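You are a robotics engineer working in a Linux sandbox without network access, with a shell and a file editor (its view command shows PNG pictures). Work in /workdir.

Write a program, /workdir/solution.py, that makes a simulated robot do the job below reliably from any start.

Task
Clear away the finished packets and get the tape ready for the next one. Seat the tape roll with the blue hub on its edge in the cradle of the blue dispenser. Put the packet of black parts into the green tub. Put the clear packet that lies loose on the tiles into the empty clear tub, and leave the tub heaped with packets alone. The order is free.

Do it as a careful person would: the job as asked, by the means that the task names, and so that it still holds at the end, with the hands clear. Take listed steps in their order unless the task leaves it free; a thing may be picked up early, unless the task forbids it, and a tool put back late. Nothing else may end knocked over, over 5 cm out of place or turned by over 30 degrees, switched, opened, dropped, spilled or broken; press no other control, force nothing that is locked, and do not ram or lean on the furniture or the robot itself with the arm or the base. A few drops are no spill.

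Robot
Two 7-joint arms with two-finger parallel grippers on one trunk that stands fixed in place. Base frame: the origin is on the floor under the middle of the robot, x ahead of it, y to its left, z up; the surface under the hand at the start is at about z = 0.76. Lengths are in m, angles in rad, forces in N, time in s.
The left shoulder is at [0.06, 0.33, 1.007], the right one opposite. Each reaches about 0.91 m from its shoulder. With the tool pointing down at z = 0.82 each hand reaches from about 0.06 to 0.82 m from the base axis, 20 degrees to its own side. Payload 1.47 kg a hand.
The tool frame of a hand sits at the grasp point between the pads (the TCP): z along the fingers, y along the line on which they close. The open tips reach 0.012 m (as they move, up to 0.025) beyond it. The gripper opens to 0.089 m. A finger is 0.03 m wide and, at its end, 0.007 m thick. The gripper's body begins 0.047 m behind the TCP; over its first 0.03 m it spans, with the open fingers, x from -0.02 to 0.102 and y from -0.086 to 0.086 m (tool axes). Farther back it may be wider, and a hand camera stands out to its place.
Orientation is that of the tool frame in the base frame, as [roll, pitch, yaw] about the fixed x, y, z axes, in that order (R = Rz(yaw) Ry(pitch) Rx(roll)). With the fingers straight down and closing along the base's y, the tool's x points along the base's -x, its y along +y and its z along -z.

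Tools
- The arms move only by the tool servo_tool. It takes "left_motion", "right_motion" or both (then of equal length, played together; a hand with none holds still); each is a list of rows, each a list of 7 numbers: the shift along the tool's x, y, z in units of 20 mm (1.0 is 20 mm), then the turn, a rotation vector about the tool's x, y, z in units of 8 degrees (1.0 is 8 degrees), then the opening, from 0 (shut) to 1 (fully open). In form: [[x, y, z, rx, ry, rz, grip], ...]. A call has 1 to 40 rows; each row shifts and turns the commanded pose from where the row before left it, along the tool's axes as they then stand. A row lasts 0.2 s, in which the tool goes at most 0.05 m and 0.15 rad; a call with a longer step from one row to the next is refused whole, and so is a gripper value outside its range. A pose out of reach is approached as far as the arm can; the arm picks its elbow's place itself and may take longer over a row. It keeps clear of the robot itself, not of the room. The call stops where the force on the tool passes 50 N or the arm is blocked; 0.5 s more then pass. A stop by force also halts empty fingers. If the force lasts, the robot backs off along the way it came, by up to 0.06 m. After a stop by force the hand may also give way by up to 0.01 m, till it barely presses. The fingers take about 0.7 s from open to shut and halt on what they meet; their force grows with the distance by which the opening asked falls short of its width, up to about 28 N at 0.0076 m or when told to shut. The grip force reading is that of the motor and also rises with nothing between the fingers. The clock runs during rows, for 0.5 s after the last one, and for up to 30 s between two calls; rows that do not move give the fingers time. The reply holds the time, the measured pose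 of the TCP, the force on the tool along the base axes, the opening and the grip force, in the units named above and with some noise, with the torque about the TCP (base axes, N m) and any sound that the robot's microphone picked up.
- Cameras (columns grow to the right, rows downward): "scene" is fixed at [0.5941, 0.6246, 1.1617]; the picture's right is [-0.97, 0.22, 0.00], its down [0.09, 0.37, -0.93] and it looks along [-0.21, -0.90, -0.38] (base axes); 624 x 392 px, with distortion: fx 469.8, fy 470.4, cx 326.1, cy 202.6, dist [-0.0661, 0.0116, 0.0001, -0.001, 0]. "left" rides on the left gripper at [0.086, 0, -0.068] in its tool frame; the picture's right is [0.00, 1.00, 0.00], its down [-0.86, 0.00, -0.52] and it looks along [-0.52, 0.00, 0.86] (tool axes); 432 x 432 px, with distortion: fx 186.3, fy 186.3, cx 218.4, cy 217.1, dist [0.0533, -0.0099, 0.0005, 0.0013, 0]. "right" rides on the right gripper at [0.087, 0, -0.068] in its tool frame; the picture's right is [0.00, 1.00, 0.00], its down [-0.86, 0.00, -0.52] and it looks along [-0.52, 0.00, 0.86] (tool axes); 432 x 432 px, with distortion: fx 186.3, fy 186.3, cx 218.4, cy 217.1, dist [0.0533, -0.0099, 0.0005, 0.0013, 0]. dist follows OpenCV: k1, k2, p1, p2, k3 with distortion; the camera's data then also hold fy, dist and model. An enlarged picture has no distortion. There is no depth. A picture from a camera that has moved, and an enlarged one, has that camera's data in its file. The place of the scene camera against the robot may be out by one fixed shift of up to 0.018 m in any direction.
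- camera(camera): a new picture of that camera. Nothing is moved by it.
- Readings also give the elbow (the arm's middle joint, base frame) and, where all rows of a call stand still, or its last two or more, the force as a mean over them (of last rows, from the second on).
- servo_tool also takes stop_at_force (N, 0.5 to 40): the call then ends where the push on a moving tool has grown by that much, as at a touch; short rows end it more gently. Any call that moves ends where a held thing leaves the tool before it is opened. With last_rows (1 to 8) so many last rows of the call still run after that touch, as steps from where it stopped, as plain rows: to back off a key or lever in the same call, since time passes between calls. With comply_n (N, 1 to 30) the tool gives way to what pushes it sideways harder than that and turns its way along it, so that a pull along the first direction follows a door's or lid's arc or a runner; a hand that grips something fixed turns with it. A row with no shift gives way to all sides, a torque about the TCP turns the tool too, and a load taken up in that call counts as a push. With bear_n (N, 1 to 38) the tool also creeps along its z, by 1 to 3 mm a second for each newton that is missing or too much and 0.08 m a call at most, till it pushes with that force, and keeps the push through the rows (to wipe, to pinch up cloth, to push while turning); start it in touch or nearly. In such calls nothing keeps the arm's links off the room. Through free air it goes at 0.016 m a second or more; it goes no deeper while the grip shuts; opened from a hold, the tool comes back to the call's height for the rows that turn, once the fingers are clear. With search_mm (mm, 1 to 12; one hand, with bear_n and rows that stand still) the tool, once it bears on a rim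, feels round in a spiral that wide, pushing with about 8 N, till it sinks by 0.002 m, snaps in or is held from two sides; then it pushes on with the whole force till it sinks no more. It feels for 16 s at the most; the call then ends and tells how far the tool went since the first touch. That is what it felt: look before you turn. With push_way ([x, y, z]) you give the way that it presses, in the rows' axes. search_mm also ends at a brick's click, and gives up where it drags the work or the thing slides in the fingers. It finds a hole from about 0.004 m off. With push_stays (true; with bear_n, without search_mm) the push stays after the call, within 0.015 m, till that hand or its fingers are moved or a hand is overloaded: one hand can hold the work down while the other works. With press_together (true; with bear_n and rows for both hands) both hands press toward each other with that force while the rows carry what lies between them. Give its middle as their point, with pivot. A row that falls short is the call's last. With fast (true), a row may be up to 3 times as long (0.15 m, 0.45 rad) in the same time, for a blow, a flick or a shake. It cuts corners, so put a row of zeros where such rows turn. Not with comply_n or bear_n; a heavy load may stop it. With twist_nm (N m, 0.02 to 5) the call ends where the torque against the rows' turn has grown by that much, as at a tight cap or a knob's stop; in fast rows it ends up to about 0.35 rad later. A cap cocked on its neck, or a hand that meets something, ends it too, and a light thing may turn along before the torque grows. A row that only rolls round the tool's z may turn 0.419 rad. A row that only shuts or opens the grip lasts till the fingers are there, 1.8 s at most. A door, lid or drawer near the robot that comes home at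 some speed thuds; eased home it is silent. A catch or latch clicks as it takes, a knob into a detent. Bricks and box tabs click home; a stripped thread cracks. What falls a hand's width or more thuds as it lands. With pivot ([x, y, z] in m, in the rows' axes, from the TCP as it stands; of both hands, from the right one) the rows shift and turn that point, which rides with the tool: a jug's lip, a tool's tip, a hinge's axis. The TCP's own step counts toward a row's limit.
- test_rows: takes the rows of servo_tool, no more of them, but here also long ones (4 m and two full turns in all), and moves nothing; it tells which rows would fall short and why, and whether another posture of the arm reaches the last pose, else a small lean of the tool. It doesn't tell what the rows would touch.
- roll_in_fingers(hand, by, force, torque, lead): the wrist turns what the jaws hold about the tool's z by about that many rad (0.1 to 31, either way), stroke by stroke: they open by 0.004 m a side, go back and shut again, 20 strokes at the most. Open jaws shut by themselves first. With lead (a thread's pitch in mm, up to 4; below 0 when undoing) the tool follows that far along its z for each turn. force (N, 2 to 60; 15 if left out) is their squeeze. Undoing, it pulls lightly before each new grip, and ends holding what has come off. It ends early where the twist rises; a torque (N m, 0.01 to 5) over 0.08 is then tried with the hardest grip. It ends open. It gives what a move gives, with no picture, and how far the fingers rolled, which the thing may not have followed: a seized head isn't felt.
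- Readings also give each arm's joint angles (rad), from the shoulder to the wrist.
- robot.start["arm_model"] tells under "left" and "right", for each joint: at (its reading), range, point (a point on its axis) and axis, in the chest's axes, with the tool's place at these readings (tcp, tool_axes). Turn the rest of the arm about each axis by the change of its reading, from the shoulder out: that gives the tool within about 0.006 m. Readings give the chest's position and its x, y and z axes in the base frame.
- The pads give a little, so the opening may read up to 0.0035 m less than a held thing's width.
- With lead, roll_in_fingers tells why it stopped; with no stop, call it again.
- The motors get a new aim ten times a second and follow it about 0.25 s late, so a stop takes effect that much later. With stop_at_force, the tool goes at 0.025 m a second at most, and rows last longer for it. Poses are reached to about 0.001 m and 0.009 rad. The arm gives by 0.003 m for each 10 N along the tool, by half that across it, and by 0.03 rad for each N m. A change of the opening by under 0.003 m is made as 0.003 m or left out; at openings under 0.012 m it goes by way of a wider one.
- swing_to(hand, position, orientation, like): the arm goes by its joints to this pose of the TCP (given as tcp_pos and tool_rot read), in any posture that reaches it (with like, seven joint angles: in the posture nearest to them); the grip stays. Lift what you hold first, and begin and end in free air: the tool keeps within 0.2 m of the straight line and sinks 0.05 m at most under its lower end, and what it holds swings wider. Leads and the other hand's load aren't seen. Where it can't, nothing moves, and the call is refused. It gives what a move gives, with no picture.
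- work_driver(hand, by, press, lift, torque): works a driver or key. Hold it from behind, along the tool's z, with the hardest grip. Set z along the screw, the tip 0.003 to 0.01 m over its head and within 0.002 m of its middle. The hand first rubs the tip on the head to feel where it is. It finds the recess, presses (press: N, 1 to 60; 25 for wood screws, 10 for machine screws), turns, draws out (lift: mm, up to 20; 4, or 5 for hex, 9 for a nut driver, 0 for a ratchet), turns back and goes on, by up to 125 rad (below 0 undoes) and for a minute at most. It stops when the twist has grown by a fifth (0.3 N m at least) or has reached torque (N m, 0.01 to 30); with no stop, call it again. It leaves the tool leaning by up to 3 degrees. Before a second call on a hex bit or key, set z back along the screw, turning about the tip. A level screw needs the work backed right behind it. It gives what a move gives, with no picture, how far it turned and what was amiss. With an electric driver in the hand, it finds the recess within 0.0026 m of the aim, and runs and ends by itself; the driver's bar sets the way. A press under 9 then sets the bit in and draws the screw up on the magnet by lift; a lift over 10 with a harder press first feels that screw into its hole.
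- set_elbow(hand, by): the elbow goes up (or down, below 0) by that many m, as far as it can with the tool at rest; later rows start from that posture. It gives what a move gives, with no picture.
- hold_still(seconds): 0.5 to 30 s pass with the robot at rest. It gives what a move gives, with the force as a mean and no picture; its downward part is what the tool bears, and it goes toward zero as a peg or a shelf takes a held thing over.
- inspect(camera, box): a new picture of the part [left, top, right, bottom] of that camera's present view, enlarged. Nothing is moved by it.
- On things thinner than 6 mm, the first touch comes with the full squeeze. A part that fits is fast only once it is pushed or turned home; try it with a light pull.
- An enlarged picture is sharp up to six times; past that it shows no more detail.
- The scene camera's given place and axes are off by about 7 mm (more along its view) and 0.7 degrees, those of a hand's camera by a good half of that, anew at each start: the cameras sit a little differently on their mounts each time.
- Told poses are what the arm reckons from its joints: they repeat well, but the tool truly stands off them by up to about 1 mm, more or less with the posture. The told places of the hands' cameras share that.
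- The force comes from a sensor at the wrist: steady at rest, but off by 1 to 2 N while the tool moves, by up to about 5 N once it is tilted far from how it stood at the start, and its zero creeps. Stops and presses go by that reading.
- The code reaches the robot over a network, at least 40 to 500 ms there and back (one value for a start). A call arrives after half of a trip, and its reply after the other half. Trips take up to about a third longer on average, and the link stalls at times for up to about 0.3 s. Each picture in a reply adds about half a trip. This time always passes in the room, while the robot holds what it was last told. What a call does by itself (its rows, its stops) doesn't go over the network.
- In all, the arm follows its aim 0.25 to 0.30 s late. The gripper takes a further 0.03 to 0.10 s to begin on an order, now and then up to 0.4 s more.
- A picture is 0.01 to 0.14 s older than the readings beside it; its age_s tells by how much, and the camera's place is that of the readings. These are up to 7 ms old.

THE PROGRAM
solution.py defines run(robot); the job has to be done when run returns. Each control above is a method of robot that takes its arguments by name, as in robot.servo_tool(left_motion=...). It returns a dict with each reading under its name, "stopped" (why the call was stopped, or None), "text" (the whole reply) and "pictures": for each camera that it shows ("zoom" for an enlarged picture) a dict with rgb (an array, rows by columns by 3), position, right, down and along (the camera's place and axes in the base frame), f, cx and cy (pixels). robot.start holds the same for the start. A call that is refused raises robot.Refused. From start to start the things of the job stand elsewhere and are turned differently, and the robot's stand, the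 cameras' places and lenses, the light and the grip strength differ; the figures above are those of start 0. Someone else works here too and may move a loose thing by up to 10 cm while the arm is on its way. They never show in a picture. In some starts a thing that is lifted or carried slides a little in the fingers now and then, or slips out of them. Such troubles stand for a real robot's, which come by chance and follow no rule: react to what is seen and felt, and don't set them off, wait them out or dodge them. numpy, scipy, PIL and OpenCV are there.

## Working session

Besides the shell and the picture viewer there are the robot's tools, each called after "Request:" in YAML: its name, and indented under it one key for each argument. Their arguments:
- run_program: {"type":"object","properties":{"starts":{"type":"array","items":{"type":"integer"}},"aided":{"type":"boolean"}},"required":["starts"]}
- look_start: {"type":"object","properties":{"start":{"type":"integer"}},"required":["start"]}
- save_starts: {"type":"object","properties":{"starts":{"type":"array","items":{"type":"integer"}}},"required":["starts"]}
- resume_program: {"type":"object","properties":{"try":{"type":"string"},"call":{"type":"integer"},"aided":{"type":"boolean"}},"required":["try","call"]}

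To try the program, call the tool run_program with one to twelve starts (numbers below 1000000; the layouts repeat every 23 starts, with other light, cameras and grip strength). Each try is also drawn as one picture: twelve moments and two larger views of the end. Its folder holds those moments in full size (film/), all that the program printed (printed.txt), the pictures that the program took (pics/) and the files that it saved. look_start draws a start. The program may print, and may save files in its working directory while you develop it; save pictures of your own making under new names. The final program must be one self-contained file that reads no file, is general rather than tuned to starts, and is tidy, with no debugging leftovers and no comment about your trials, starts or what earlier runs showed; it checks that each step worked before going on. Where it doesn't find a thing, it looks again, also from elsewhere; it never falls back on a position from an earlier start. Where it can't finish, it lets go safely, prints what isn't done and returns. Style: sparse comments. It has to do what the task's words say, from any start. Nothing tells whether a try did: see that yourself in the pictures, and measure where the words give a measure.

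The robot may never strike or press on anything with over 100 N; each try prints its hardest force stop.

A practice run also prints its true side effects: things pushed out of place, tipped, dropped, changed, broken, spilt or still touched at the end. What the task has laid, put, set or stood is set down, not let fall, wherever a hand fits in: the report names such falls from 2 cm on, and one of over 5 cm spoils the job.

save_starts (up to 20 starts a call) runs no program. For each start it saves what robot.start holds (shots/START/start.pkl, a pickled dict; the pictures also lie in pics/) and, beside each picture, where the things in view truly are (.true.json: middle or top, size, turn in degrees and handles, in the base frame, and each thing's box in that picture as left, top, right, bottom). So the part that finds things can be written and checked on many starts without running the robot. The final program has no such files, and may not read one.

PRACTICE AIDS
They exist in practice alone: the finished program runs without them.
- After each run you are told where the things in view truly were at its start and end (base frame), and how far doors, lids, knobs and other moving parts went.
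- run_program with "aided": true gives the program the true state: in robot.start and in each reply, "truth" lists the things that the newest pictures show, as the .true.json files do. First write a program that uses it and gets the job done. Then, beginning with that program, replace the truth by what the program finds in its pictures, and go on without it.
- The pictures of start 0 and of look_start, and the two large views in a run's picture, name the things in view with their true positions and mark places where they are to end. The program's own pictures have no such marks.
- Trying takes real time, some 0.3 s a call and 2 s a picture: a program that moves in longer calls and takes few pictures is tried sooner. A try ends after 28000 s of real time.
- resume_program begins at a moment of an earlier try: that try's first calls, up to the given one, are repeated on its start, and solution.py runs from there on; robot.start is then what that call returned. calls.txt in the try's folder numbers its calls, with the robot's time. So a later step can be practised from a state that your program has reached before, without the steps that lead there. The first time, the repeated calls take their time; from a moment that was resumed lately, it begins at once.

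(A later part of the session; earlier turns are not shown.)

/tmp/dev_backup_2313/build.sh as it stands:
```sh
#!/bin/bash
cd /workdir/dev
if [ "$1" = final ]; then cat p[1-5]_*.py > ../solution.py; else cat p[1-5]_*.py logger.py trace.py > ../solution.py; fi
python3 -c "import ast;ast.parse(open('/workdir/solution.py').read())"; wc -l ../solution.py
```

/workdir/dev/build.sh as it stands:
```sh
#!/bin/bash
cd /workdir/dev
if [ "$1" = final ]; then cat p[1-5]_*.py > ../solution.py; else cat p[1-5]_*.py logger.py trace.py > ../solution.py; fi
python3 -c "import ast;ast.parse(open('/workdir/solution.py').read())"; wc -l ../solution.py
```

```bash
cd /workdir/dev && ./build.sh final && awk 'length>120{print FNR": "length}' ../solution.py; md5sum ../solution.py; sed -n '/^def roll_grips/,/^def gripped/p;/def stand_up/,/def plan_seating/p' ../solution.py
```

```text
1262 ../solution.py
938995cd865f94ba15767ce15a4fb643  ../solution.py
def roll_grips(side, roll):
    detour = 4 * (side == "left")
    if standing(roll):
        for pose in lined_up(side, roll):
            cost = detour + 2 * np.linalg.norm(pose.lean) + 15 * askew(pose)
            yield Plan(cost, side, pose.placing(AXLE_IN_HAND, roll.p), ROLL_OPENING)
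        return
    # A roll on its side is taken by the axle, with the fingers slanted so that it can be stood up.
    axle = roll.R[:, 1] * np.sign(roll.R[2, 1])
    for yaw in yaws_like(side, roll.p, 0, np.pi / 12):
        pose = Pose(roll.p, yaw, (AXLE_LEAN * heading(yaw) - axle)[:2])
        cost = detour + 0.4 * abs(easy_yaw(side, roll.p) + ACROSS - yaw).min()
        yield Plan(cost, side, pose.placing(FINGER_CORNER, roll.p + HUB_HALF * axle), AXLE_OPENING)


def gripped_by_faces(held):
    def stand_up(self, arm, held):
        """Sets the roll on its edge where the right hand can take it from above."""
        lean = 0.0 if gripped_by_faces(held) else AXLE_LEAN - np.pi / 2

        def plans():
            for cost, p in free_spots(self.places, 0.13):
                cost += 3 * apart(p, arm.pose.p) + 10 * max(0, abs(apart(p, SHOULDER[arm.side]) - 0.5) - 0.04)
                cost += 30 * max(0, apart(p, SHOULDER["right"]) - 0.6) + 6 * max(0, 0.5 - p[0])
                for yaw in easy_yaw(arm.side, p) + ACROSS:
                    pose = Pose(p, yaw, lean * heading(yaw)[:2]).placing(held.p, p + ROLL_RADIUS * UP)
                    yield Plan(cost + 0.2 * abs(yaw - arm.pose.yaw), arm.side, pose, 0.03)

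        plan = self.choose(plans())
        if plan.cost >= HOPELESS:
            raise Setback("there is no room to stand the roll up")
        pose, target = plan.pose, plan.pose.p + plan.pose.R @ held.p
        arm.travel(pose.shifted(0.06 * UP), 0.94)
        held = self.measure_held(arm, held)
        axle = pose.R @ held.R[:, 1]
        droop = np.arcsin(axle[2]) * (axle @ heading(pose.yaw))
        arm.set_down(pose._replace(lean=pose.lean - droop * heading(pose.yaw)[:2]).placing(held.p, target), 1.2)
        self.places["roll"] = Place.upright(target, bearing(axle) - np.pi / 2, target[2])

    def plan_seating(self, held):
```

Request:
run_program:
  starts: [1000,1001,1002,1003,1004,1005,1006,1007,1008,1009,1010,1011]

```text
start 1000: the program ran to its end; ended at 199 s after 110 calls; force stops 0; side effects: none; picture: runs/026_start1000/film.png
truly, at the start (base frame, m): tape roll middle [0.567, -0.263, 0.806], turned -85.0 degrees; tape dispenser cradle top [0.68, -0.17, 0.772], turned -90.0 degrees; sleeve packet middle [0.307, -0.073, 0.774], turned -126.0 degrees; green tub middle [0.366, 0.143, 0.787], turned -75.0 degrees; clear tab packet middle [0.589, -0.051, 0.769], turned -6.0 degrees; clear five-packet tub middle [0.587, 0.133, 0.775], turned -95.0 degrees; tape strip middle [0.68, -0.252, 0.836], turned -90.0 degrees; blue tape dispenser middle [0.68, -0.202, 0.798], turned -90.0 degrees; brown tab packet middle [0.737, 0.165, 0.795], turned -83.0 degrees
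truly, at the end (base frame, m): tape roll middle [0.681, -0.17, 0.818], turned -90.0 degrees; tape dispenser cradle top [0.68, -0.17, 0.772], turned -90.0 degrees; sleeve packet middle [0.371, 0.144, 0.779]; green tub middle [0.366, 0.143, 0.787], turned -75.0 degrees; clear tab packet middle [0.585, 0.133, 0.773]; clear five-packet tub middle [0.588, 0.132, 0.775], turned -95.0 degrees
truly, parts that move: carton flap turns from 0 (shut) to 80 (open) degrees: -0.1 at the start, -0.1 to -0.1 on the way, -0.1 at the end
Done: both packets are in their tubs and the roll is seated.

start 1001: the program ran to its end; ended at 435 s after 252 calls; force stops 0; side effects: none; picture: runs/026_start1001/film.png
truly, at the start (base frame, m): tape roll middle [0.504, -0.253, 0.806], turned 125.0 degrees; tape dispenser cradle top [0.68, -0.17, 0.772], turned -90.0 degrees; sleeve packet middle [0.326, -0.091, 0.774], turned 158.0 degrees; green tub middle [0.296, 0.09, 0.787], turned 178.0 degrees; clear tab packet middle [0.73, -0.024, 0.769], turned -3.0 degrees; clear five-packet tub middle [0.601, 0.158, 0.775], turned -26.0 degrees; brown tab packet middle [0.737, 0.165, 0.795], turned -83.0 degrees; tape strip middle [0.68, -0.252, 0.836], turned -90.0 degrees
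truly, at the end (base frame, m): tape roll middle [0.68, -0.17, 0.818], turned -90.0 degrees; tape dispenser cradle top [0.68, -0.17, 0.772], turned -90.0 degrees; sleeve packet middle [0.293, 0.09, 0.779]; green tub middle [0.296, 0.09, 0.787], turned 178.0 degrees; clear tab packet middle [0.604, 0.154, 0.772]; clear five-packet tub middle [0.601, 0.157, 0.775], turned -26.0 degrees
truly, parts that move: carton flap turns from 0 (shut) to 80 (open) degrees: -0.1 at the start, -0.1 to -0.1 on the way, -0.1 at the end
roll: stopped in row 6 (right hand): the held thing left the tool; the commanded pose is now the measured one
roll: stopped in row 5 (right hand): the held thing left the tool; the commanded pose is now the measured one
roll: stopped in row 10 (right hand): the held thing left the tool; the commanded pose is now the measured one
roll: stopped in row 2 (right hand): the held thing left the tool; the commanded pose is now the measured one
Done: both packets are in their tubs and the roll is seated.

start 1002: the program ran to its end; ended at 249 s after 125 calls; force stops 0; side effects: none; picture: runs/026_start1002/film.png
truly, at the start (base frame, m): tape roll middle [0.544, -0.247, 0.806], turned -7.0 degrees; tape dispenser cradle top [0.68, -0.12, 0.772], turned -90.0 degrees; sleeve packet middle [0.379, -0.133, 0.774], turned 75.0 degrees; green tub middle [0.314, 0.049, 0.787], turned 157.0 degrees; clear tab packet middle [0.523, 0.017, 0.769], turned 98.0 degrees; clear five-packet tub middle [0.56, 0.201, 0.775], turned 9.0 degrees; tape strip middle [0.68, -0.202, 0.836], turned -90.0 degrees; blue tape dispenser middle [0.68, -0.152, 0.798], turned -90.0 degrees; brown tab packet middle [0.737, 0.215, 0.795], turned -83.0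 degrees; brown tab packet middle [0.745, 0.223, 0.77], turned 91.0 degrees
truly, at the end (base frame, m): tape roll middle [0.681, -0.119, 0.818], turned -90.0 degrees; tape dispenser cradle top [0.68, -0.12, 0.772], turned -90.0 degrees; sleeve packet middle [0.322, 0.056, 0.777]; green tub middle [0.319, 0.057, 0.787], turned 159.0 degrees; clear tab packet middle [0.56, 0.204, 0.773]; clear five-packet tub middle [0.56, 0.201, 0.775], turned 9.0 degrees
truly, parts that move: carton flap turns from 0 (shut) to 80 (open) degrees: -0.1 at the start, -0.1 to -0.1 on the way, -0.1 at the end
black packet: the black packet has moved
Done: both packets are in their tubs and the roll is seated.

start 1003: the program ran to its end; ended at 207 s after 119 calls; force stops 0; side effects: none; picture: runs/026_start1003/film.png
truly, at the start (base frame, m): tape roll middle [0.63, -0.054, 0.806], turned -151.0 degrees; tape dispenser cradle top [0.73, -0.12, 0.772], turned -90.0 degrees; sleeve packet middle [0.425, -0.185, 0.774], turned 0.0 degrees; green tub middle [0.375, 0.203, 0.787], turned 101.0 degrees; clear tab packet middle [0.594, 0.033, 0.769], turned 1.0 degrees; clear five-packet tub middle [0.631, 0.177, 0.775], turned -57.0 degrees
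truly, at the end (base frame, m): tape roll middle [0.731, -0.12, 0.818], turned -90.0 degrees; tape dispenser cradle top [0.73, -0.12, 0.772], turned -90.0 degrees; sleeve packet middle [0.376, 0.203, 0.777]; green tub middle [0.375, 0.203, 0.787], turned 101.0 degrees; clear tab packet middle [0.63, 0.179, 0.771]; clear five-packet tub middle [0.633, 0.18, 0.775], turned -57.0 degrees
truly, parts that move: carton flap turns from 0 (shut) to 80 (open) degrees: -0.1 at the start, -0.1 to -0.1 on the way, -0.1 at the end; top left drawer slides from 0 (shut) to 380 (open) mm: 0 at the start, 0 to 0 on the way, 0 at the end
Done: both packets are in their tubs and the roll is seated.

start 1004: the program ran to its end; ended at 195 s after 107 calls; force stops 0; side effects: none; picture: runs/026_start1004/film.png
truly, at the start (base frame, m): tape roll middle [0.539, -0.106, 0.806], turned 151.0 degrees; tape dispenser cradle top [0.68, -0.17, 0.772], turned -90.0 degrees; sleeve packet middle [0.265, -0.35, 0.774], turned -1.0 degrees; green tub middle [0.357, -0.046, 0.787], turned 8.0 degrees; clear tab packet middle [0.692, -0.037, 0.769], turned 3.0 degrees; clear five-packet tub middle [0.616, 0.117, 0.775], turned -89.0 degrees; brown tab packet middle [0.737, 0.165, 0.795], turned -83.0 degrees; brown tab packet middle [0.745, 0.173, 0.77], turned 91.0 degrees; brown tab packet middle [0.756, 0.172, 0.782], turned -87.0 degrees; brown tab packet middle [0.798, 0.197, 0.791], turned -82.0 degrees; blue tape dispenser middle [0.68, -0.202, 0.798], turned -90.0 degrees; clear eight-packet tub middle [0.798, 0.174, 0.775], turned -89.0 degrees
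truly, at the end (base frame, m): tape roll middle [0.68, -0.171, 0.817], turned 90.0 degrees; tape dispenser cradle top [0.68, -0.17, 0.772], turned -90.0 degrees; sleeve packet middle [0.356, -0.046, 0.778]; green tub middle [0.357, -0.046, 0.787], turned 8.0 degrees; clear tab packet middle [0.609, 0.124, 0.771]; clear five-packet tub middle [0.617, 0.116, 0.775], turned -89.0 degrees
truly, parts that move: carton flap turns from 0 (shut) to 80 (open) degrees: -0.1 at the start, -0.1 to -0.1 on the way, -0.1 at the end
Done: both packets are in their tubs and the roll is seated.

start 1005: the program ran to its end; ended at 199 s after 123 calls; force stops 0; side effects: none; picture: runs/026_start1005/film.png
truly, at the start (base frame, m): tape roll middle [0.64, -0.256, 0.806], turned 173.0 degrees; tape dispenser cradle top [0.73, -0.12, 0.772], turned -90.0 degrees; sleeve packet middle [0.512, -0.267, 0.774], turned 155.0 degrees; green tub middle [0.367, 0.067, 0.787], turned 68.0 degrees; clear tab packet middle [0.622, 0.031, 0.769], turned -101.0 degrees; clear five-packet tub middle [0.601, 0.23, 0.775], turned 11.0 degrees; blue tape dispenser middle [0.73, -0.152, 0.798], turned -90.0 degrees; brown tab packet middle [0.787, 0.215, 0.795], turned -83.0 degrees
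truly, at the end (base frame, m): tape roll middle [0.729, -0.119, 0.818], turned -90.0 degrees; tape dispenser cradle top [0.73, -0.12, 0.772], turned -90.0 degrees; sleeve packet middle [0.368, 0.071, 0.778]; green tub middle [0.368, 0.068, 0.787], turned 68.0 degrees; clear tab packet middle [0.59, 0.232, 0.772]; clear five-packet tub middle [0.601, 0.23, 0.775], turned 11.0 degrees
truly, parts that move: carton flap turns from 0 (shut) to 80 (open) degrees: -0.1 at the start, -0.1 to -0.1 on the way, -0.1 at the end; top left drawer slides from 0 (shut) to 380 (open) mm: 0 at the start, 0 to 0 on the way, 0 at the end
black packet: the black packet has moved
Done: both packets are in their tubs and the roll is seated.

start 1006: the program ran to its end; ended at 189 s after 111 calls; force stops 0; side effects: none; picture: runs/026_start1006/film.png
truly, at the start (base frame, m): tape roll middle [0.664, -0.062, 0.806], turned -12.0 degrees; tape dispenser cradle top [0.73, -0.17, 0.772], turned -90.0 degrees; sleeve packet middle [0.526, -0.349, 0.774], turned -179.0 degrees; green tub middle [0.366, 0.142, 0.787], turned 99.0 degrees; clear tab packet middle [0.548, -0.038, 0.769], turned -106.0 degrees; clear five-packet tub middle [0.579, 0.178, 0.775], turned 100.0 degrees; tape strip middle [0.73, -0.252, 0.836], turned -90.0 degrees; blue tape dispenser middle [0.73, -0.202, 0.798], turned -90.0 degrees; brown tab packet middle [0.787, 0.165, 0.795], turned -83.0 degrees
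truly, at the end (base frame, m): tape roll middle [0.731, -0.17, 0.817], turned -90.0 degrees; tape dispenser cradle top [0.73, -0.17, 0.772], turned -90.0 degrees; sleeve packet middle [0.363, 0.142, 0.778]; green tub middle [0.366, 0.142, 0.787], turned 99.0 degrees; clear tab packet middle [0.582, 0.172, 0.772]; clear five-packet tub middle [0.58, 0.178, 0.775], turned 100.0 degrees
truly, parts that move: carton flap turns from 0 (shut) to 80 (open) degrees: -0.1 at the start, -0.1 to -0.1 on the way, -0.1 at the end; top left drawer slides from 0 (shut) to 380 (open) mm: 0 at the start, 0 to 0 on the way, 0 at the end
Done: both packets are in their tubs and the roll is seated.

start 1007: the program ran to its end; ended at 263 s after 124 calls; force stops 0; side effects: none; picture: runs/026_start1007/film.png
truly, at the start (base frame, m): tape roll middle [0.586, -0.305, 0.806], turned -120.0 degrees; tape dispenser cradle top [0.68, -0.17, 0.772], turned -90.0 degrees; sleeve packet middle [0.393, -0.352, 0.774], turned -146.0 degrees; green tub middle [0.301, 0.003, 0.787], turned 84.0 degrees; clear tab packet middle [0.561, -0.17, 0.769], turned -74.0 degrees; clear five-packet tub middle [0.589, 0.135, 0.775], turned -129.0 degrees; brown tab packet middle [0.737, 0.165, 0.795], turned -83.0 degrees; brown tab packet middle [0.745, 0.173, 0.77], turned 91.0 degrees; brown tab packet middle [0.756, 0.172, 0.782], turned -87.0 degrees; brown tab packet middle [0.798, 0.197, 0.791], turned -82.0 degrees; clear eight-packet tub middle [0.798, 0.174, 0.775], turned -89.0 degrees; brown tab packet middle [0.801, 0.174, 0.77], turned -89.0 degrees
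truly, at the end (base frame, m): tape roll middle [0.681, -0.169, 0.818], turned -90.0 degrees; tape dispenser cradle top [0.68, -0.17, 0.772], turned -90.0 degrees; sleeve packet middle [0.3, 0.002, 0.779]; green tub middle [0.301, 0.003, 0.787], turned 84.0 degrees; clear tab packet middle [0.594, 0.139, 0.772]; clear five-packet tub middle [0.589, 0.135, 0.775], turned -129.0 degrees
truly, parts that move: carton flap turns from 0 (shut) to 80 (open) degrees: -0.1 at the start, -0.1 to -0.1 on the way, -0.1 at the end
clear packet: the clear packet has moved
Done: both packets are in their tubs and the roll is seated.

start 1008: the program ran to its end; ended at 202 s after 122 calls; force stops 0; side effects: none; picture: runs/026_start1008/film.png
truly, at the start (base frame, m): tape roll middle [0.556, -0.267, 0.806], turned 131.0 degrees; tape dispenser cradle top [0.73, -0.22, 0.772], turned -90.0 degrees; sleeve packet middle [0.357, -0.173, 0.774], turned 115.0 degrees; green tub middle [0.393, 0.108, 0.787], turned 124.0 degrees; clear tab packet middle [0.646, -0.087, 0.769], turned -95.0 degrees; clear five-packet tub middle [0.621, 0.138, 0.775], turned -79.0 degrees; tape strip middle [0.73, -0.302, 0.836], turned -90.0 degrees; blue tape dispenser middle [0.73, -0.252, 0.798], turned -90.0 degrees
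truly, at the end (base frame, m): tape roll middle [0.73, -0.219, 0.818], turned 90.0 degrees; tape dispenser cradle top [0.73, -0.22, 0.772], turned -90.0 degrees; sleeve packet middle [0.393, 0.107, 0.779]; green tub middle [0.393, 0.108, 0.787], turned 124.0 degrees; clear tab packet middle [0.62, 0.139, 0.771]; clear five-packet tub middle [0.621, 0.138, 0.775], turned -79.0 degrees
truly, parts that move: carton flap turns from 0 (shut) to 80 (open) degrees: -0.1 at the start, -0.1 to -0.1 on the way, -0.1 at the end; top left drawer slides from 0 (shut) to 380 (open) mm: 0 at the start, 0 to 0 on the way, 0 at the end
Done: both packets are in their tubs and the roll is seated.

start 1009: the program ran to its end; ended at 243 s after 114 calls; force stops 0; side effects: none; picture: runs/026_start1009/film.png
truly, at the start (base frame, m): tape roll middle [0.555, -0.185, 0.806], turned 157.0 degrees; tape dispenser cradle top [0.73, -0.12, 0.772], turned -90.0 degrees; sleeve packet middle [0.405, -0.293, 0.774], turned 141.0 degrees; green tub middle [0.353, 0.2, 0.787], turned -173.0 degrees; clear tab packet middle [0.664, 0.035, 0.769], turned 143.0 degrees; clear five-packet tub middle [0.616, 0.231, 0.775], turned -113.0 degrees
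truly, at the end (base frame, m): tape roll middle [0.731, -0.119, 0.818], turned 90.0 degrees; tape dispenser cradle top [0.73, -0.12, 0.772], turned -90.0 degrees; sleeve packet middle [0.352, 0.197, 0.779]; green tub middle [0.352, 0.2, 0.787], turned -173.0 degrees; clear tab packet middle [0.618, 0.24, 0.772]; clear five-packet tub middle [0.616, 0.231, 0.775], turned -113.0 degrees
truly, parts that move: carton flap turns from 0 (shut) to 80 (open) degrees: -0.1 at the start, -0.1 to -0.1 on the way, -0.1 at the end; left goods cupboard door turns from 0 (shut) to 100 (open) degrees: 0 at the start, 0 to 0 on the way, 0 at the end; top left drawer slides from 0 (shut) to 380 (open) mm: 0 at the start, 0 to 0 on the way, 0 at the end
Done: both packets are in their tubs and the roll is seated.

start 1010: the program ran to its end; ended at 191 s after 116 calls; force stops 0; side effects: none; picture: runs/026_start1010/film.png
truly, at the start (base frame, m): tape roll middle [0.607, -0.31, 0.806], turned -171.0 degrees; tape dispenser cradle top [0.73, -0.17, 0.772], turned -90.0 degrees; sleeve packet middle [0.436, -0.224, 0.774], turned -3.0 degrees; green tub middle [0.354, 0.144, 0.787], turned 112.0 degrees; clear tab packet middle [0.618, -0.108, 0.769], turned 104.0 degrees; clear five-packet tub middle [0.528, 0.128, 0.775], turned 4.0 degrees
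truly, at the end (base frame, m): tape roll middle [0.73, -0.169, 0.818], turned -90.0 degrees; tape dispenser cradle top [0.73, -0.17, 0.772], turned -90.0 degrees; sleeve packet middle [0.356, 0.144, 0.779]; green tub middle [0.354, 0.144, 0.787], turned 112.0 degrees; clear tab packet middle [0.524, 0.128, 0.77]; clear five-packet tub middle [0.526, 0.126, 0.775], turned 4.0 degrees
truly, parts that move: carton flap turns from 0 (shut) to 80 (open) degrees: -0.1 at the start, -0.1 to -0.1 on the way, -0.1 at the end; left goods cupboard door turns from 0 (shut) to 100 (open) degrees: 0 at the start, 0 to 0 on the way, 0 at the end; top left drawer slides from 0 (shut) to 380 (open) mm: 0 at the start, 0 to 0 on the way, 0 at the end
Done: both packets are in their tubs and the roll is seated.

start 1011: the program ran to its end; ended at 184 s after 109 calls; force stops 0; side effects: none; picture: runs/026_start1011/film.png
truly, at the start (base frame, m): tape roll middle [0.546, -0.139, 0.806], turned 31.0 degrees; tape dispenser cradle top [0.68, -0.12, 0.772], turned -90.0 degrees; sleeve packet middle [0.399, -0.157, 0.774], turned -17.0 degrees; green tub middle [0.336, 0.145, 0.787], turned -125.0 degrees; clear tab packet middle [0.562, -0.025, 0.769], turned 14.0 degrees; clear five-packet tub middle [0.597, 0.169, 0.775], turned -22.0 degrees; brown tab packet middle [0.737, 0.215, 0.795], turned -83.0 degrees
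truly, at the end (base frame, m): tape roll middle [0.681, -0.119, 0.818], turned 90.0 degrees; tape dispenser cradle top [0.68, -0.12, 0.772], turned -90.0 degrees; sleeve packet middle [0.339, 0.148, 0.778]; green tub middle [0.336, 0.145, 0.787], turned -125.0 degrees; clear tab packet middle [0.604, 0.17, 0.772]; clear five-packet tub middle [0.599, 0.17, 0.775], turned -21.0 degrees
truly, parts that move: carton flap turns from 0 (shut) to 80 (open) degrees: -0.1 at the start, -0.1 to -0.1 on the way, -0.1 at the end
Done: both packets are in their tubs and the roll is seated.
```

```bash
cd /workdir && md5sum solution.py && wc -l solution.py && ls runs | tail -15
```

```text
938995cd865f94ba15767ce15a4fb643  solution.py
1262 solution.py
025_start231
025_start232
025_start233
026_start1000
026_start1001
026_start1002
026_start1003
026_start1004
026_start1005
026_start1006
026_start1007
026_start1008
026_start1009
026_start1010
026_start1011
```

View /workdir/runs/026_start1001/film.png

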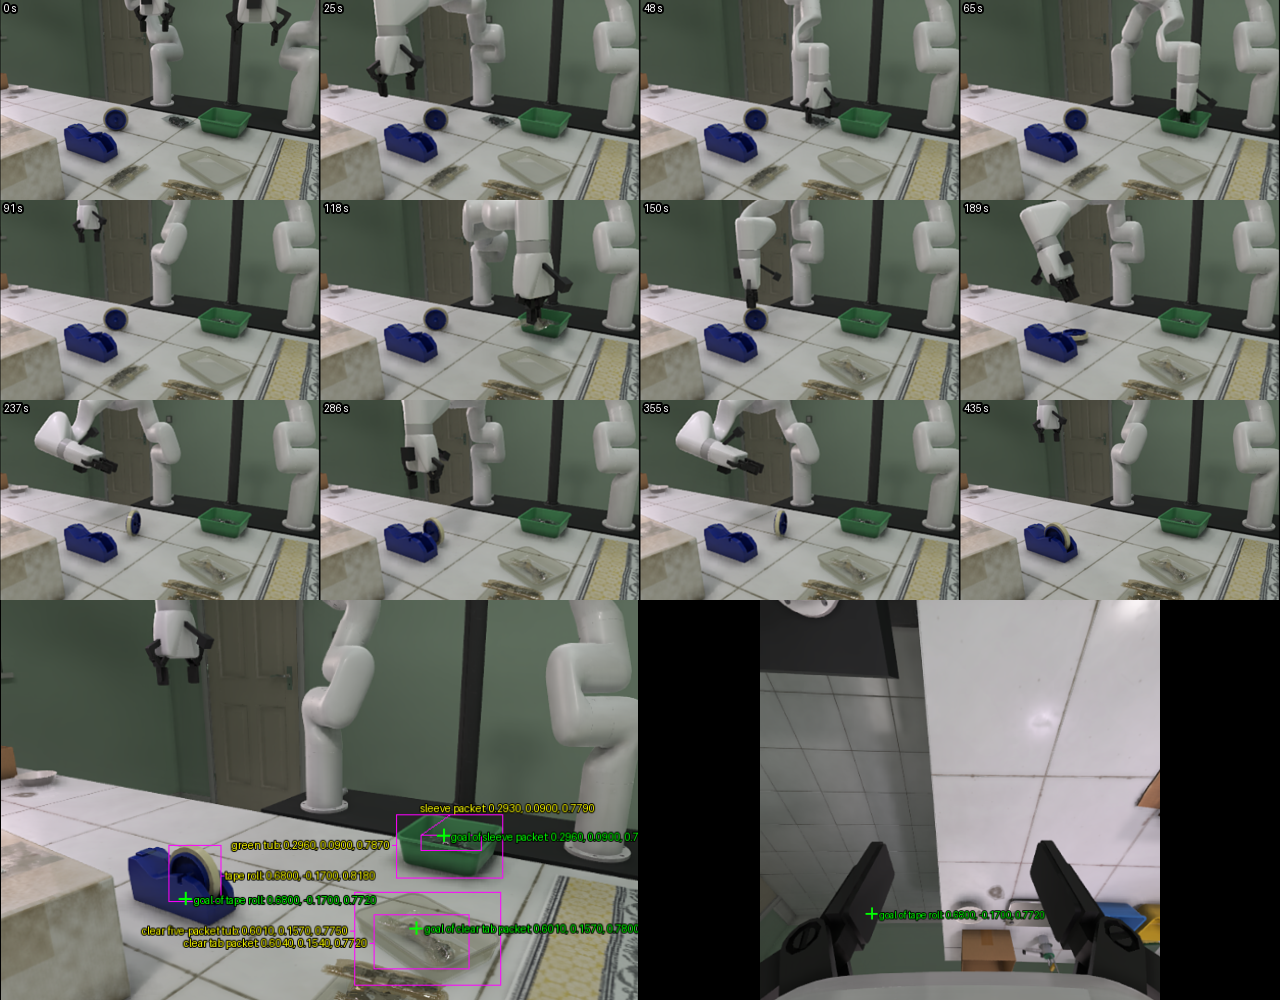

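Request:
run_program:
  starts: [1012,1013,1014,1015,1016,1017,1018,1019,1020,1021,1022,1023]

```text
start 1012: the program ran to its end; ended at 186 s after 110 calls; force stops 0; side effects: none; picture: runs/027_start1012/film.png
truly, at the start (base frame, m): tape roll middle [0.599, -0.315, 0.806], turned 24.0 degrees; tape dispenser cradle top [0.73, -0.22, 0.772], turned -90.0 degrees; sleeve packet middle [0.364, -0.437, 0.774], turned -164.0 degrees; green tub middle [0.465, 0.08, 0.787], turned -76.0 degrees; clear tab packet middle [0.554, -0.092, 0.769], turned -134.0 degrees; clear five-packet tub middle [0.658, 0.125, 0.775], turned -90.0 degrees; brown tab packet middle [0.787, 0.115, 0.795], turned -83.0 degrees; tape strip middle [0.73, -0.302, 0.836], turned -90.0 degrees; brown tab packet middle [0.795, 0.123, 0.77], turned 91.0 degrees; brown tab packet middle [0.806, 0.122, 0.782], turned -87.0 degrees
truly, at the end (base frame, m): tape roll middle [0.731, -0.219, 0.818], turned 90.0 degrees; tape dispenser cradle top [0.73, -0.22, 0.772], turned -90.0 degrees; sleeve packet middle [0.464, 0.081, 0.778]; green tub middle [0.465, 0.08, 0.787], turned -76.0 degrees; clear tab packet middle [0.659, 0.133, 0.773]; clear five-packet tub middle [0.658, 0.125, 0.775], turned -90.0 degrees
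truly, parts that move: carton flap turns from 0 (shut) to 80 (open) degrees: -0.1 at the start, -0.1 to -0.1 on the way, -0.1 at the end; top left drawer slides from 0 (shut) to 380 (open) mm: 0 at the start, 0 to 0 on the way, 0 at the end
Done: both packets are in their tubs and the roll is seated.

start 1013: the program ran to its end; ended at 336 s after 216 calls; force stops 0; side effects: none; picture: runs/027_start1013/film.png
truly, at the start (base frame, m): tape roll middle [0.614, -0.183, 0.806], turned 38.0 degrees; sleeve packet middle [0.392, -0.147, 0.774], turned 8.0 degrees; green tub middle [0.382, 0.1, 0.787], turned -141.0 degrees; clear tab packet middle [0.638, -0.038, 0.769], turned 71.0 degrees; clear five-packet tub middle [0.612, 0.202, 0.775], turned 7.0 degrees
truly, at the end (base frame, m): tape roll middle [0.731, -0.121, 0.817], turned 90.0 degrees; tape dispenser cradle top [0.73, -0.12, 0.772], turned -90.0 degrees; sleeve packet middle [0.379, 0.099, 0.779]; green tub middle [0.382, 0.1, 0.787], turned -141.0 degrees; clear tab packet middle [0.61, 0.202, 0.772]; clear five-packet tub middle [0.612, 0.202, 0.775], turned 7.0 degrees
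truly, parts that move: carton flap turns from 0 (shut) to 80 (open) degrees: -0.1 at the start, -0.1 to -0.1 on the way, -0.1 at the end; top left drawer slides from 0 (shut) to 380 (open) mm: 0 at the start, 0 to 0 on the way, 0 at the end
clear packet: the clear tub doesn't stay put
clear packet: the clear tub doesn't stay put
Done: both packets are in their tubs and the roll is seated.

start 1014: the program ran to its end; ended at 203 s after 115 calls; force stops 0; side effects: none; picture: runs/027_start1014/film.png
truly, at the start (base frame, m): tape roll middle [0.509, -0.278, 0.806], turned -109.0 degrees; tape dispenser cradle top [0.68, -0.17, 0.772], turned -90.0 degrees; sleeve packet middle [0.317, -0.351, 0.774], turned 50.0 degrees; green tub middle [0.326, 0.14, 0.787], turned -154.0 degrees; clear tab packet middle [0.497, -0.035, 0.769], turned -62.0 degrees; clear five-packet tub middle [0.581, 0.129, 0.775], turned 102.0 degrees
truly, at the end (base frame, m): tape roll middle [0.681, -0.17, 0.818], turned -91.0 degrees; tape dispenser cradle top [0.68, -0.17, 0.772], turned -90.0 degrees; sleeve packet middle [0.33, 0.139, 0.778]; green tub middle [0.327, 0.138, 0.787], turned -154.0 degrees; clear tab packet middle [0.587, 0.125, 0.772]; clear five-packet tub middle [0.581, 0.129, 0.775], turned 102.0 degrees
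truly, parts that move: carton flap turns from 0 (shut) to 80 (open) degrees: -0.1 at the start, -0.1 to -0.1 on the way, -0.1 at the end
Done: both packets are in their tubs and the roll is seated.

start 1015: the program ran to its end; ended at 195 s after 125 calls; force stops 0; side effects: none; picture: runs/027_start1015/film.png
truly, at the start (base frame, m): tape roll middle [0.642, -0.273, 0.806], turned -94.0 degrees; tape dispenser cradle top [0.73, -0.12, 0.772], turned -90.0 degrees; sleeve packet middle [0.381, -0.049, 0.774], turned 138.0 degrees; green tub middle [0.459, 0.193, 0.787], turned 17.0 degrees; clear tab packet middle [0.605, 0.009, 0.769], turned -76.0 degrees; clear five-packet tub middle [0.658, 0.225, 0.775], turned -90.0 degrees
truly, at the end (base frame, m): tape roll middle [0.73, -0.119, 0.818], turned -90.0 degrees; tape dispenser cradle top [0.73, -0.12, 0.772], turned -90.0 degrees; sleeve packet middle [0.457, 0.192, 0.778]; green tub middle [0.459, 0.193, 0.787], turned 17.0 degrees; clear tab packet middle [0.655, 0.225, 0.773]; clear five-packet tub middle [0.659, 0.225, 0.775], turned -90.0 degrees
truly, parts that move: carton flap turns from 0 (shut) to 80 (open) degrees: -0.1 at the start, -0.1 to -0.1 on the way, -0.1 at the end
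clear packet: the clear packet has moved
Done: both packets are in their tubs and the roll is seated.

start 1016: the program ran to its end; ended at 190 s after 111 calls; force stops 0; side effects: none; picture: runs/027_start1016/film.png
truly, at the start (base frame, m): tape roll middle [0.59, -0.203, 0.806], turned 58.0 degrees; tape dispenser cradle top [0.68, -0.17, 0.772], turned -90.0 degrees; sleeve packet middle [0.38, -0.289, 0.774], turned -40.0 degrees; green tub middle [0.377, -0.003, 0.787], turned -98.0 degrees; clear tab packet middle [0.56, -0.053, 0.769], turned 166.0 degrees; clear five-packet tub middle [0.567, 0.128, 0.775], turned -169.0 degrees; tape strip middle [0.68, -0.252, 0.836], turned -90.0 degrees; blue tape dispenser middle [0.68, -0.202, 0.798], turned -90.0 degrees; brown tab packet middle [0.737, 0.165, 0.795], turned -83.0 degrees; brown tab packet middle [0.745, 0.173, 0.77], turned 91.0 degrees; brown tab packet middle [0.756, 0.172, 0.782], turned -87.0 degrees; brown tab packet middle [0.798, 0.197, 0.791], turned -82.0 degrees
truly, at the end (base frame, m): tape roll middle [0.68, -0.169, 0.818], turned 90.0 degrees; tape dispenser cradle top [0.68, -0.17, 0.772], turned -90.0 degrees; sleeve packet middle [0.379, 0.003, 0.779]; green tub middle [0.377, -0.003, 0.787], turned -98.0 degrees; clear tab packet middle [0.579, 0.127, 0.773]; clear five-packet tub middle [0.567, 0.128, 0.775], turned -169.0 degrees
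truly, parts that move: carton flap turns from 0 (shut) to 80 (open) degrees: -0.1 at the start, -0.1 to -0.1 on the way, -0.1 at the end
Done: both packets are in their tubs and the roll is seated.

start 1017: the program ran to its end; ended at 233 s after 131 calls; force stops 0; side effects: none; picture: runs/027_start1017/film.png
truly, at the start (base frame, m): tape roll middle [0.639, -0.393, 0.806], turned -43.0 degrees; tape dispenser cradle top [0.73, -0.22, 0.772], turned -90.0 degrees; sleeve packet middle [0.422, -0.226, 0.774], turned -139.0 degrees; green tub middle [0.37, 0.078, 0.787], turned 80.0 degrees; clear tab packet middle [0.757, -0.086, 0.769], turned -54.0 degrees; clear five-packet tub middle [0.589, 0.095, 0.775], turned 129.0 degrees
truly, at the end (base frame, m): tape roll middle [0.73, -0.221, 0.817], turned -90.0 degrees; tape dispenser cradle top [0.73, -0.22, 0.772], turned -90.0 degrees; sleeve packet middle [0.369, 0.077, 0.778]; green tub middle [0.37, 0.078, 0.787], turned 80.0 degrees; clear tab packet middle [0.576, 0.097, 0.771]; clear five-packet tub middle [0.584, 0.093, 0.775], turned 129.0 degrees
truly, parts that move: carton flap turns from 0 (shut) to 80 (open) degrees: -0.1 at the start, -0.1 to -0.1 on the way, -0.1 at the end; top left drawer slides from 0 (shut) to 380 (open) mm: 0 at the start, 0 to 0 on the way, 0 at the end
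clear packet: the clear packet has moved
Done: both packets are in their tubs and the roll is seated.

start 1018: the program ran to its end; ended at 187 s after 113 calls; force stops 0; side effects: none; picture: runs/027_start1018/film.png
truly, at the start (base frame, m): tape roll middle [0.654, -0.184, 0.806], turned 86.0 degrees; sleeve packet middle [0.39, -0.255, 0.774], turned 68.0 degrees; green tub middle [0.43, 0.05, 0.787], turned 107.0 degrees; clear tab packet middle [0.614, -0.055, 0.769], turned -110.0 degrees; clear five-packet tub middle [0.64, 0.127, 0.775], turned 123.0 degrees
truly, at the end (base frame, m): tape roll middle [0.73, -0.219, 0.818], turned 90.0 degrees; tape dispenser cradle top [0.73, -0.22, 0.772], turned -90.0 degrees; sleeve packet middle [0.433, 0.05, 0.778]; green tub middle [0.432, 0.051, 0.787], turned 107.0 degrees; clear tab packet middle [0.642, 0.124, 0.773]; clear five-packet tub middle [0.64, 0.127, 0.775], turned 123.0 degrees
truly, parts that move: carton flap turns from 0 (shut) to 80 (open) degrees: -0.1 at the start, -0.1 to -0.1 on the way, -0.1 at the end; left goods cupboard door turns from 0 (shut) to 100 (open) degrees: 0 at the start, 0 to 0 on the way, 0 at the end; top left drawer slides from 0 (shut) to 380 (open) mm: 0 at the start, 0 to 0 on the way, 0 at the end
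Done: both packets are in their tubs and the roll is seated.

start 1019: the program ran to its end; ended at 231 s after 126 calls; force stops 0; side effects: none; picture: runs/027_start1019/film.png
truly, at the start (base frame, m): tape roll middle [0.603, -0.129, 0.806], turned 114.0 degrees; tape dispenser cradle top [0.73, -0.12, 0.772], turned -90.0 degrees; sleeve packet middle [0.365, -0.066, 0.774], turned 43.0 degrees; green tub middle [0.381, 0.207, 0.787], turned -109.0 degrees; clear tab packet middle [0.681, 0.017, 0.769], turned 75.0 degrees; clear five-packet tub middle [0.561, 0.149, 0.775], turned 2.0 degrees
truly, at the end (base frame, m): tape roll middle [0.731, -0.119, 0.818], turned 91.0 degrees; tape dispenser cradle top [0.73, -0.12, 0.772], turned -90.0 degrees; sleeve packet middle [0.383, 0.209, 0.778]; green tub middle [0.381, 0.207, 0.787], turned -109.0 degrees; clear tab packet middle [0.559, 0.154, 0.772]; clear five-packet tub middle [0.561, 0.149, 0.775], turned 2.0 degrees
truly, parts that move: carton flap turns from 0 (shut) to 80 (open) degrees: -0.1 at the start, -0.1 to -0.1 on the way, -0.1 at the end
clear packet: the clear packet has moved
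Done: both packets are in their tubs and the roll is seated.

start 1020: the program ran to its end; ended at 544 s after 306 calls; force stops 0; side effects: none; picture: runs/027_start1020/film.png
truly, at the start (base frame, m): tape roll middle [0.556, -0.338, 0.806], turned 22.0 degrees; tape dispenser cradle top [0.73, -0.22, 0.772], turned -90.0 degrees; sleeve packet middle [0.336, -0.244, 0.774], turned 31.0 degrees; green tub middle [0.403, 0.124, 0.787], turned 175.0 degrees; clear tab packet middle [0.61, -0.225, 0.769], turned -175.0 degrees; clear five-packet tub middle [0.613, 0.101, 0.775], turned 7.0 degrees; brown tab packet middle [0.787, 0.115, 0.795], turned -83.0 degrees; tape strip middle [0.73, -0.302, 0.836], turned -90.0 degrees; brown tab packet middle [0.795, 0.123, 0.77], turned 91.0 degrees; brown tab packet middle [0.806, 0.122, 0.782], turned -87.0 degrees
truly, at the end (base frame, m): tape roll middle [0.729, -0.221, 0.817], turned 91.0 degrees; tape dispenser cradle top [0.729, -0.22, 0.772], turned -90.0 degrees; sleeve packet middle [0.404, 0.122, 0.779]; green tub middle [0.403, 0.124, 0.787], turned 175.0 degrees; clear tab packet middle [0.612, 0.102, 0.773]; clear five-packet tub middle [0.613, 0.098, 0.775], turned 7.0 degrees
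truly, parts that move: carton flap turns from 0 (shut) to 80 (open) degrees: -0.1 at the start, -0.1 to -0.1 on the way, -0.1 at the end; top left drawer slides from 0 (shut) to 380 (open) mm: 0 at the start, 0 to 0 on the way, 0 at the end
black packet: the black packet has moved
clear packet: the clear tub doesn't stay put
clear packet: the clear tub doesn't stay put
roll: the axle doesn't find the notches
Done: both packets are in their tubs and the roll is seated.

start 1021: the program ran to its end; ended at 196 s after 112 calls; force stops 0; side effects: none; picture: runs/027_start1021/film.png
truly, at the start (base frame, m): tape roll middle [0.591, -0.445, 0.806], turned -1.0 degrees; tape dispenser cradle top [0.73, -0.22, 0.772], turned -90.0 degrees; sleeve packet middle [0.422, -0.313, 0.774], turned 53.0 degrees; green tub middle [0.422, 0.112, 0.787], turned 84.0 degrees; clear tab packet middle [0.601, -0.105, 0.769], turned -105.0 degrees; clear five-packet tub middle [0.632, 0.111, 0.775], turned 29.0 degrees
truly, at the end (base frame, m): tape roll middle [0.73, -0.219, 0.818], turned -90.0 degrees; tape dispenser cradle top [0.73, -0.22, 0.772], turned -90.0 degrees; sleeve packet middle [0.422, 0.113, 0.778]; green tub middle [0.422, 0.112, 0.787], turned 84.0 degrees; clear tab packet middle [0.628, 0.107, 0.773]; clear five-packet tub middle [0.632, 0.111, 0.775], turned 29.0 degrees
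truly, parts that move: carton flap turns from 0 (shut) to 80 (open) degrees: -0.1 at the start, -0.1 to -0.1 on the way, -0.1 at the end; top left drawer slides from 0 (shut) to 380 (open) mm: 0 at the start, 0 to 0 on the way, 0 at the end
Done: both packets are in their tubs and the roll is seated.

start 1022: the program ran to its end; ended at 171 s after 105 calls; force stops 0; side effects: none; picture: runs/027_start1022/film.png
truly, at the start (base frame, m): tape roll middle [0.632, -0.331, 0.806], turned -15.0 degrees; tape dispenser cradle top [0.73, -0.22, 0.772], turned -90.0 degrees; sleeve packet middle [0.458, -0.285, 0.774], turned 22.0 degrees; green tub middle [0.36, -0.016, 0.787], turned -70.0 degrees; clear tab packet middle [0.738, -0.078, 0.769], turned 135.0 degrees; clear five-packet tub middle [0.563, 0.005, 0.775], turned 147.0 degrees; tape strip middle [0.73, -0.302, 0.836], turned -90.0 degrees
truly, at the end (base frame, m): tape roll middle [0.73, -0.219, 0.818], turned -90.0 degrees; tape dispenser cradle top [0.73, -0.22, 0.772], turned -90.0 degrees; sleeve packet middle [0.362, -0.018, 0.777]; green tub middle [0.361, -0.018, 0.787], turned -70.0 degrees; clear tab packet middle [0.568, 0.001, 0.772]; clear five-packet tub middle [0.561, 0.005, 0.775], turned 147.0 degrees
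truly, parts that move: carton flap turns from 0 (shut) to 80 (open) degrees: -0.1 at the start, -0.1 to -0.1 on the way, -0.1 at the end; top left drawer slides from 0 (shut) to 380 (open) mm: 0 at the start, 0 to 0 on the way, 0 at the end
Done: both packets are in their tubs and the roll is seated.

start 1023: the program ran to its end; ended at 215 s after 132 calls; force stops 0; side effects: none; picture: runs/027_start1023/film.png
truly, at the start (base frame, m): tape roll middle [0.567, -0.263, 0.806], turned -85.0 degrees; tape dispenser cradle top [0.68, -0.17, 0.772], turned -90.0 degrees; sleeve packet middle [0.307, -0.073, 0.774], turned -126.0 degrees; green tub middle [0.366, 0.143, 0.787], turned -75.0 degrees; clear tab packet middle [0.589, -0.051, 0.769], turned -6.0 degrees; clear five-packet tub middle [0.587, 0.133, 0.775], turned -95.0 degrees; tape strip middle [0.68, -0.252, 0.836], turned -90.0 degrees; blue tape dispenser middle [0.68, -0.202, 0.798], turned -90.0 degrees; brown tab packet middle [0.737, 0.165, 0.795], turned -83.0 degrees; brown tab packet middle [0.745, 0.173, 0.77], turned 91.0 degrees; brown tab packet middle [0.756, 0.172, 0.782], turned -87.0 degrees; brown tab packet middle [0.798, 0.197, 0.791], turned -82.0 degrees
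truly, at the end (base frame, m): tape roll middle [0.68, -0.169, 0.818], turned -90.0 degrees; tape dispenser cradle top [0.68, -0.17, 0.772], turned -90.0 degrees; sleeve packet middle [0.365, 0.144, 0.778]; green tub middle [0.366, 0.144, 0.787], turned -75.0 degrees; clear tab packet middle [0.586, 0.13, 0.772]; clear five-packet tub middle [0.587, 0.133, 0.775], turned -95.0 degrees
truly, parts that move: carton flap turns from 0 (shut) to 80 (open) degrees: -0.1 at the start, -0.1 to -0.1 on the way, -0.1 at the end
clear packet: the clear packet is not where it was
Done: both packets are in their tubs and the roll is seated.
```

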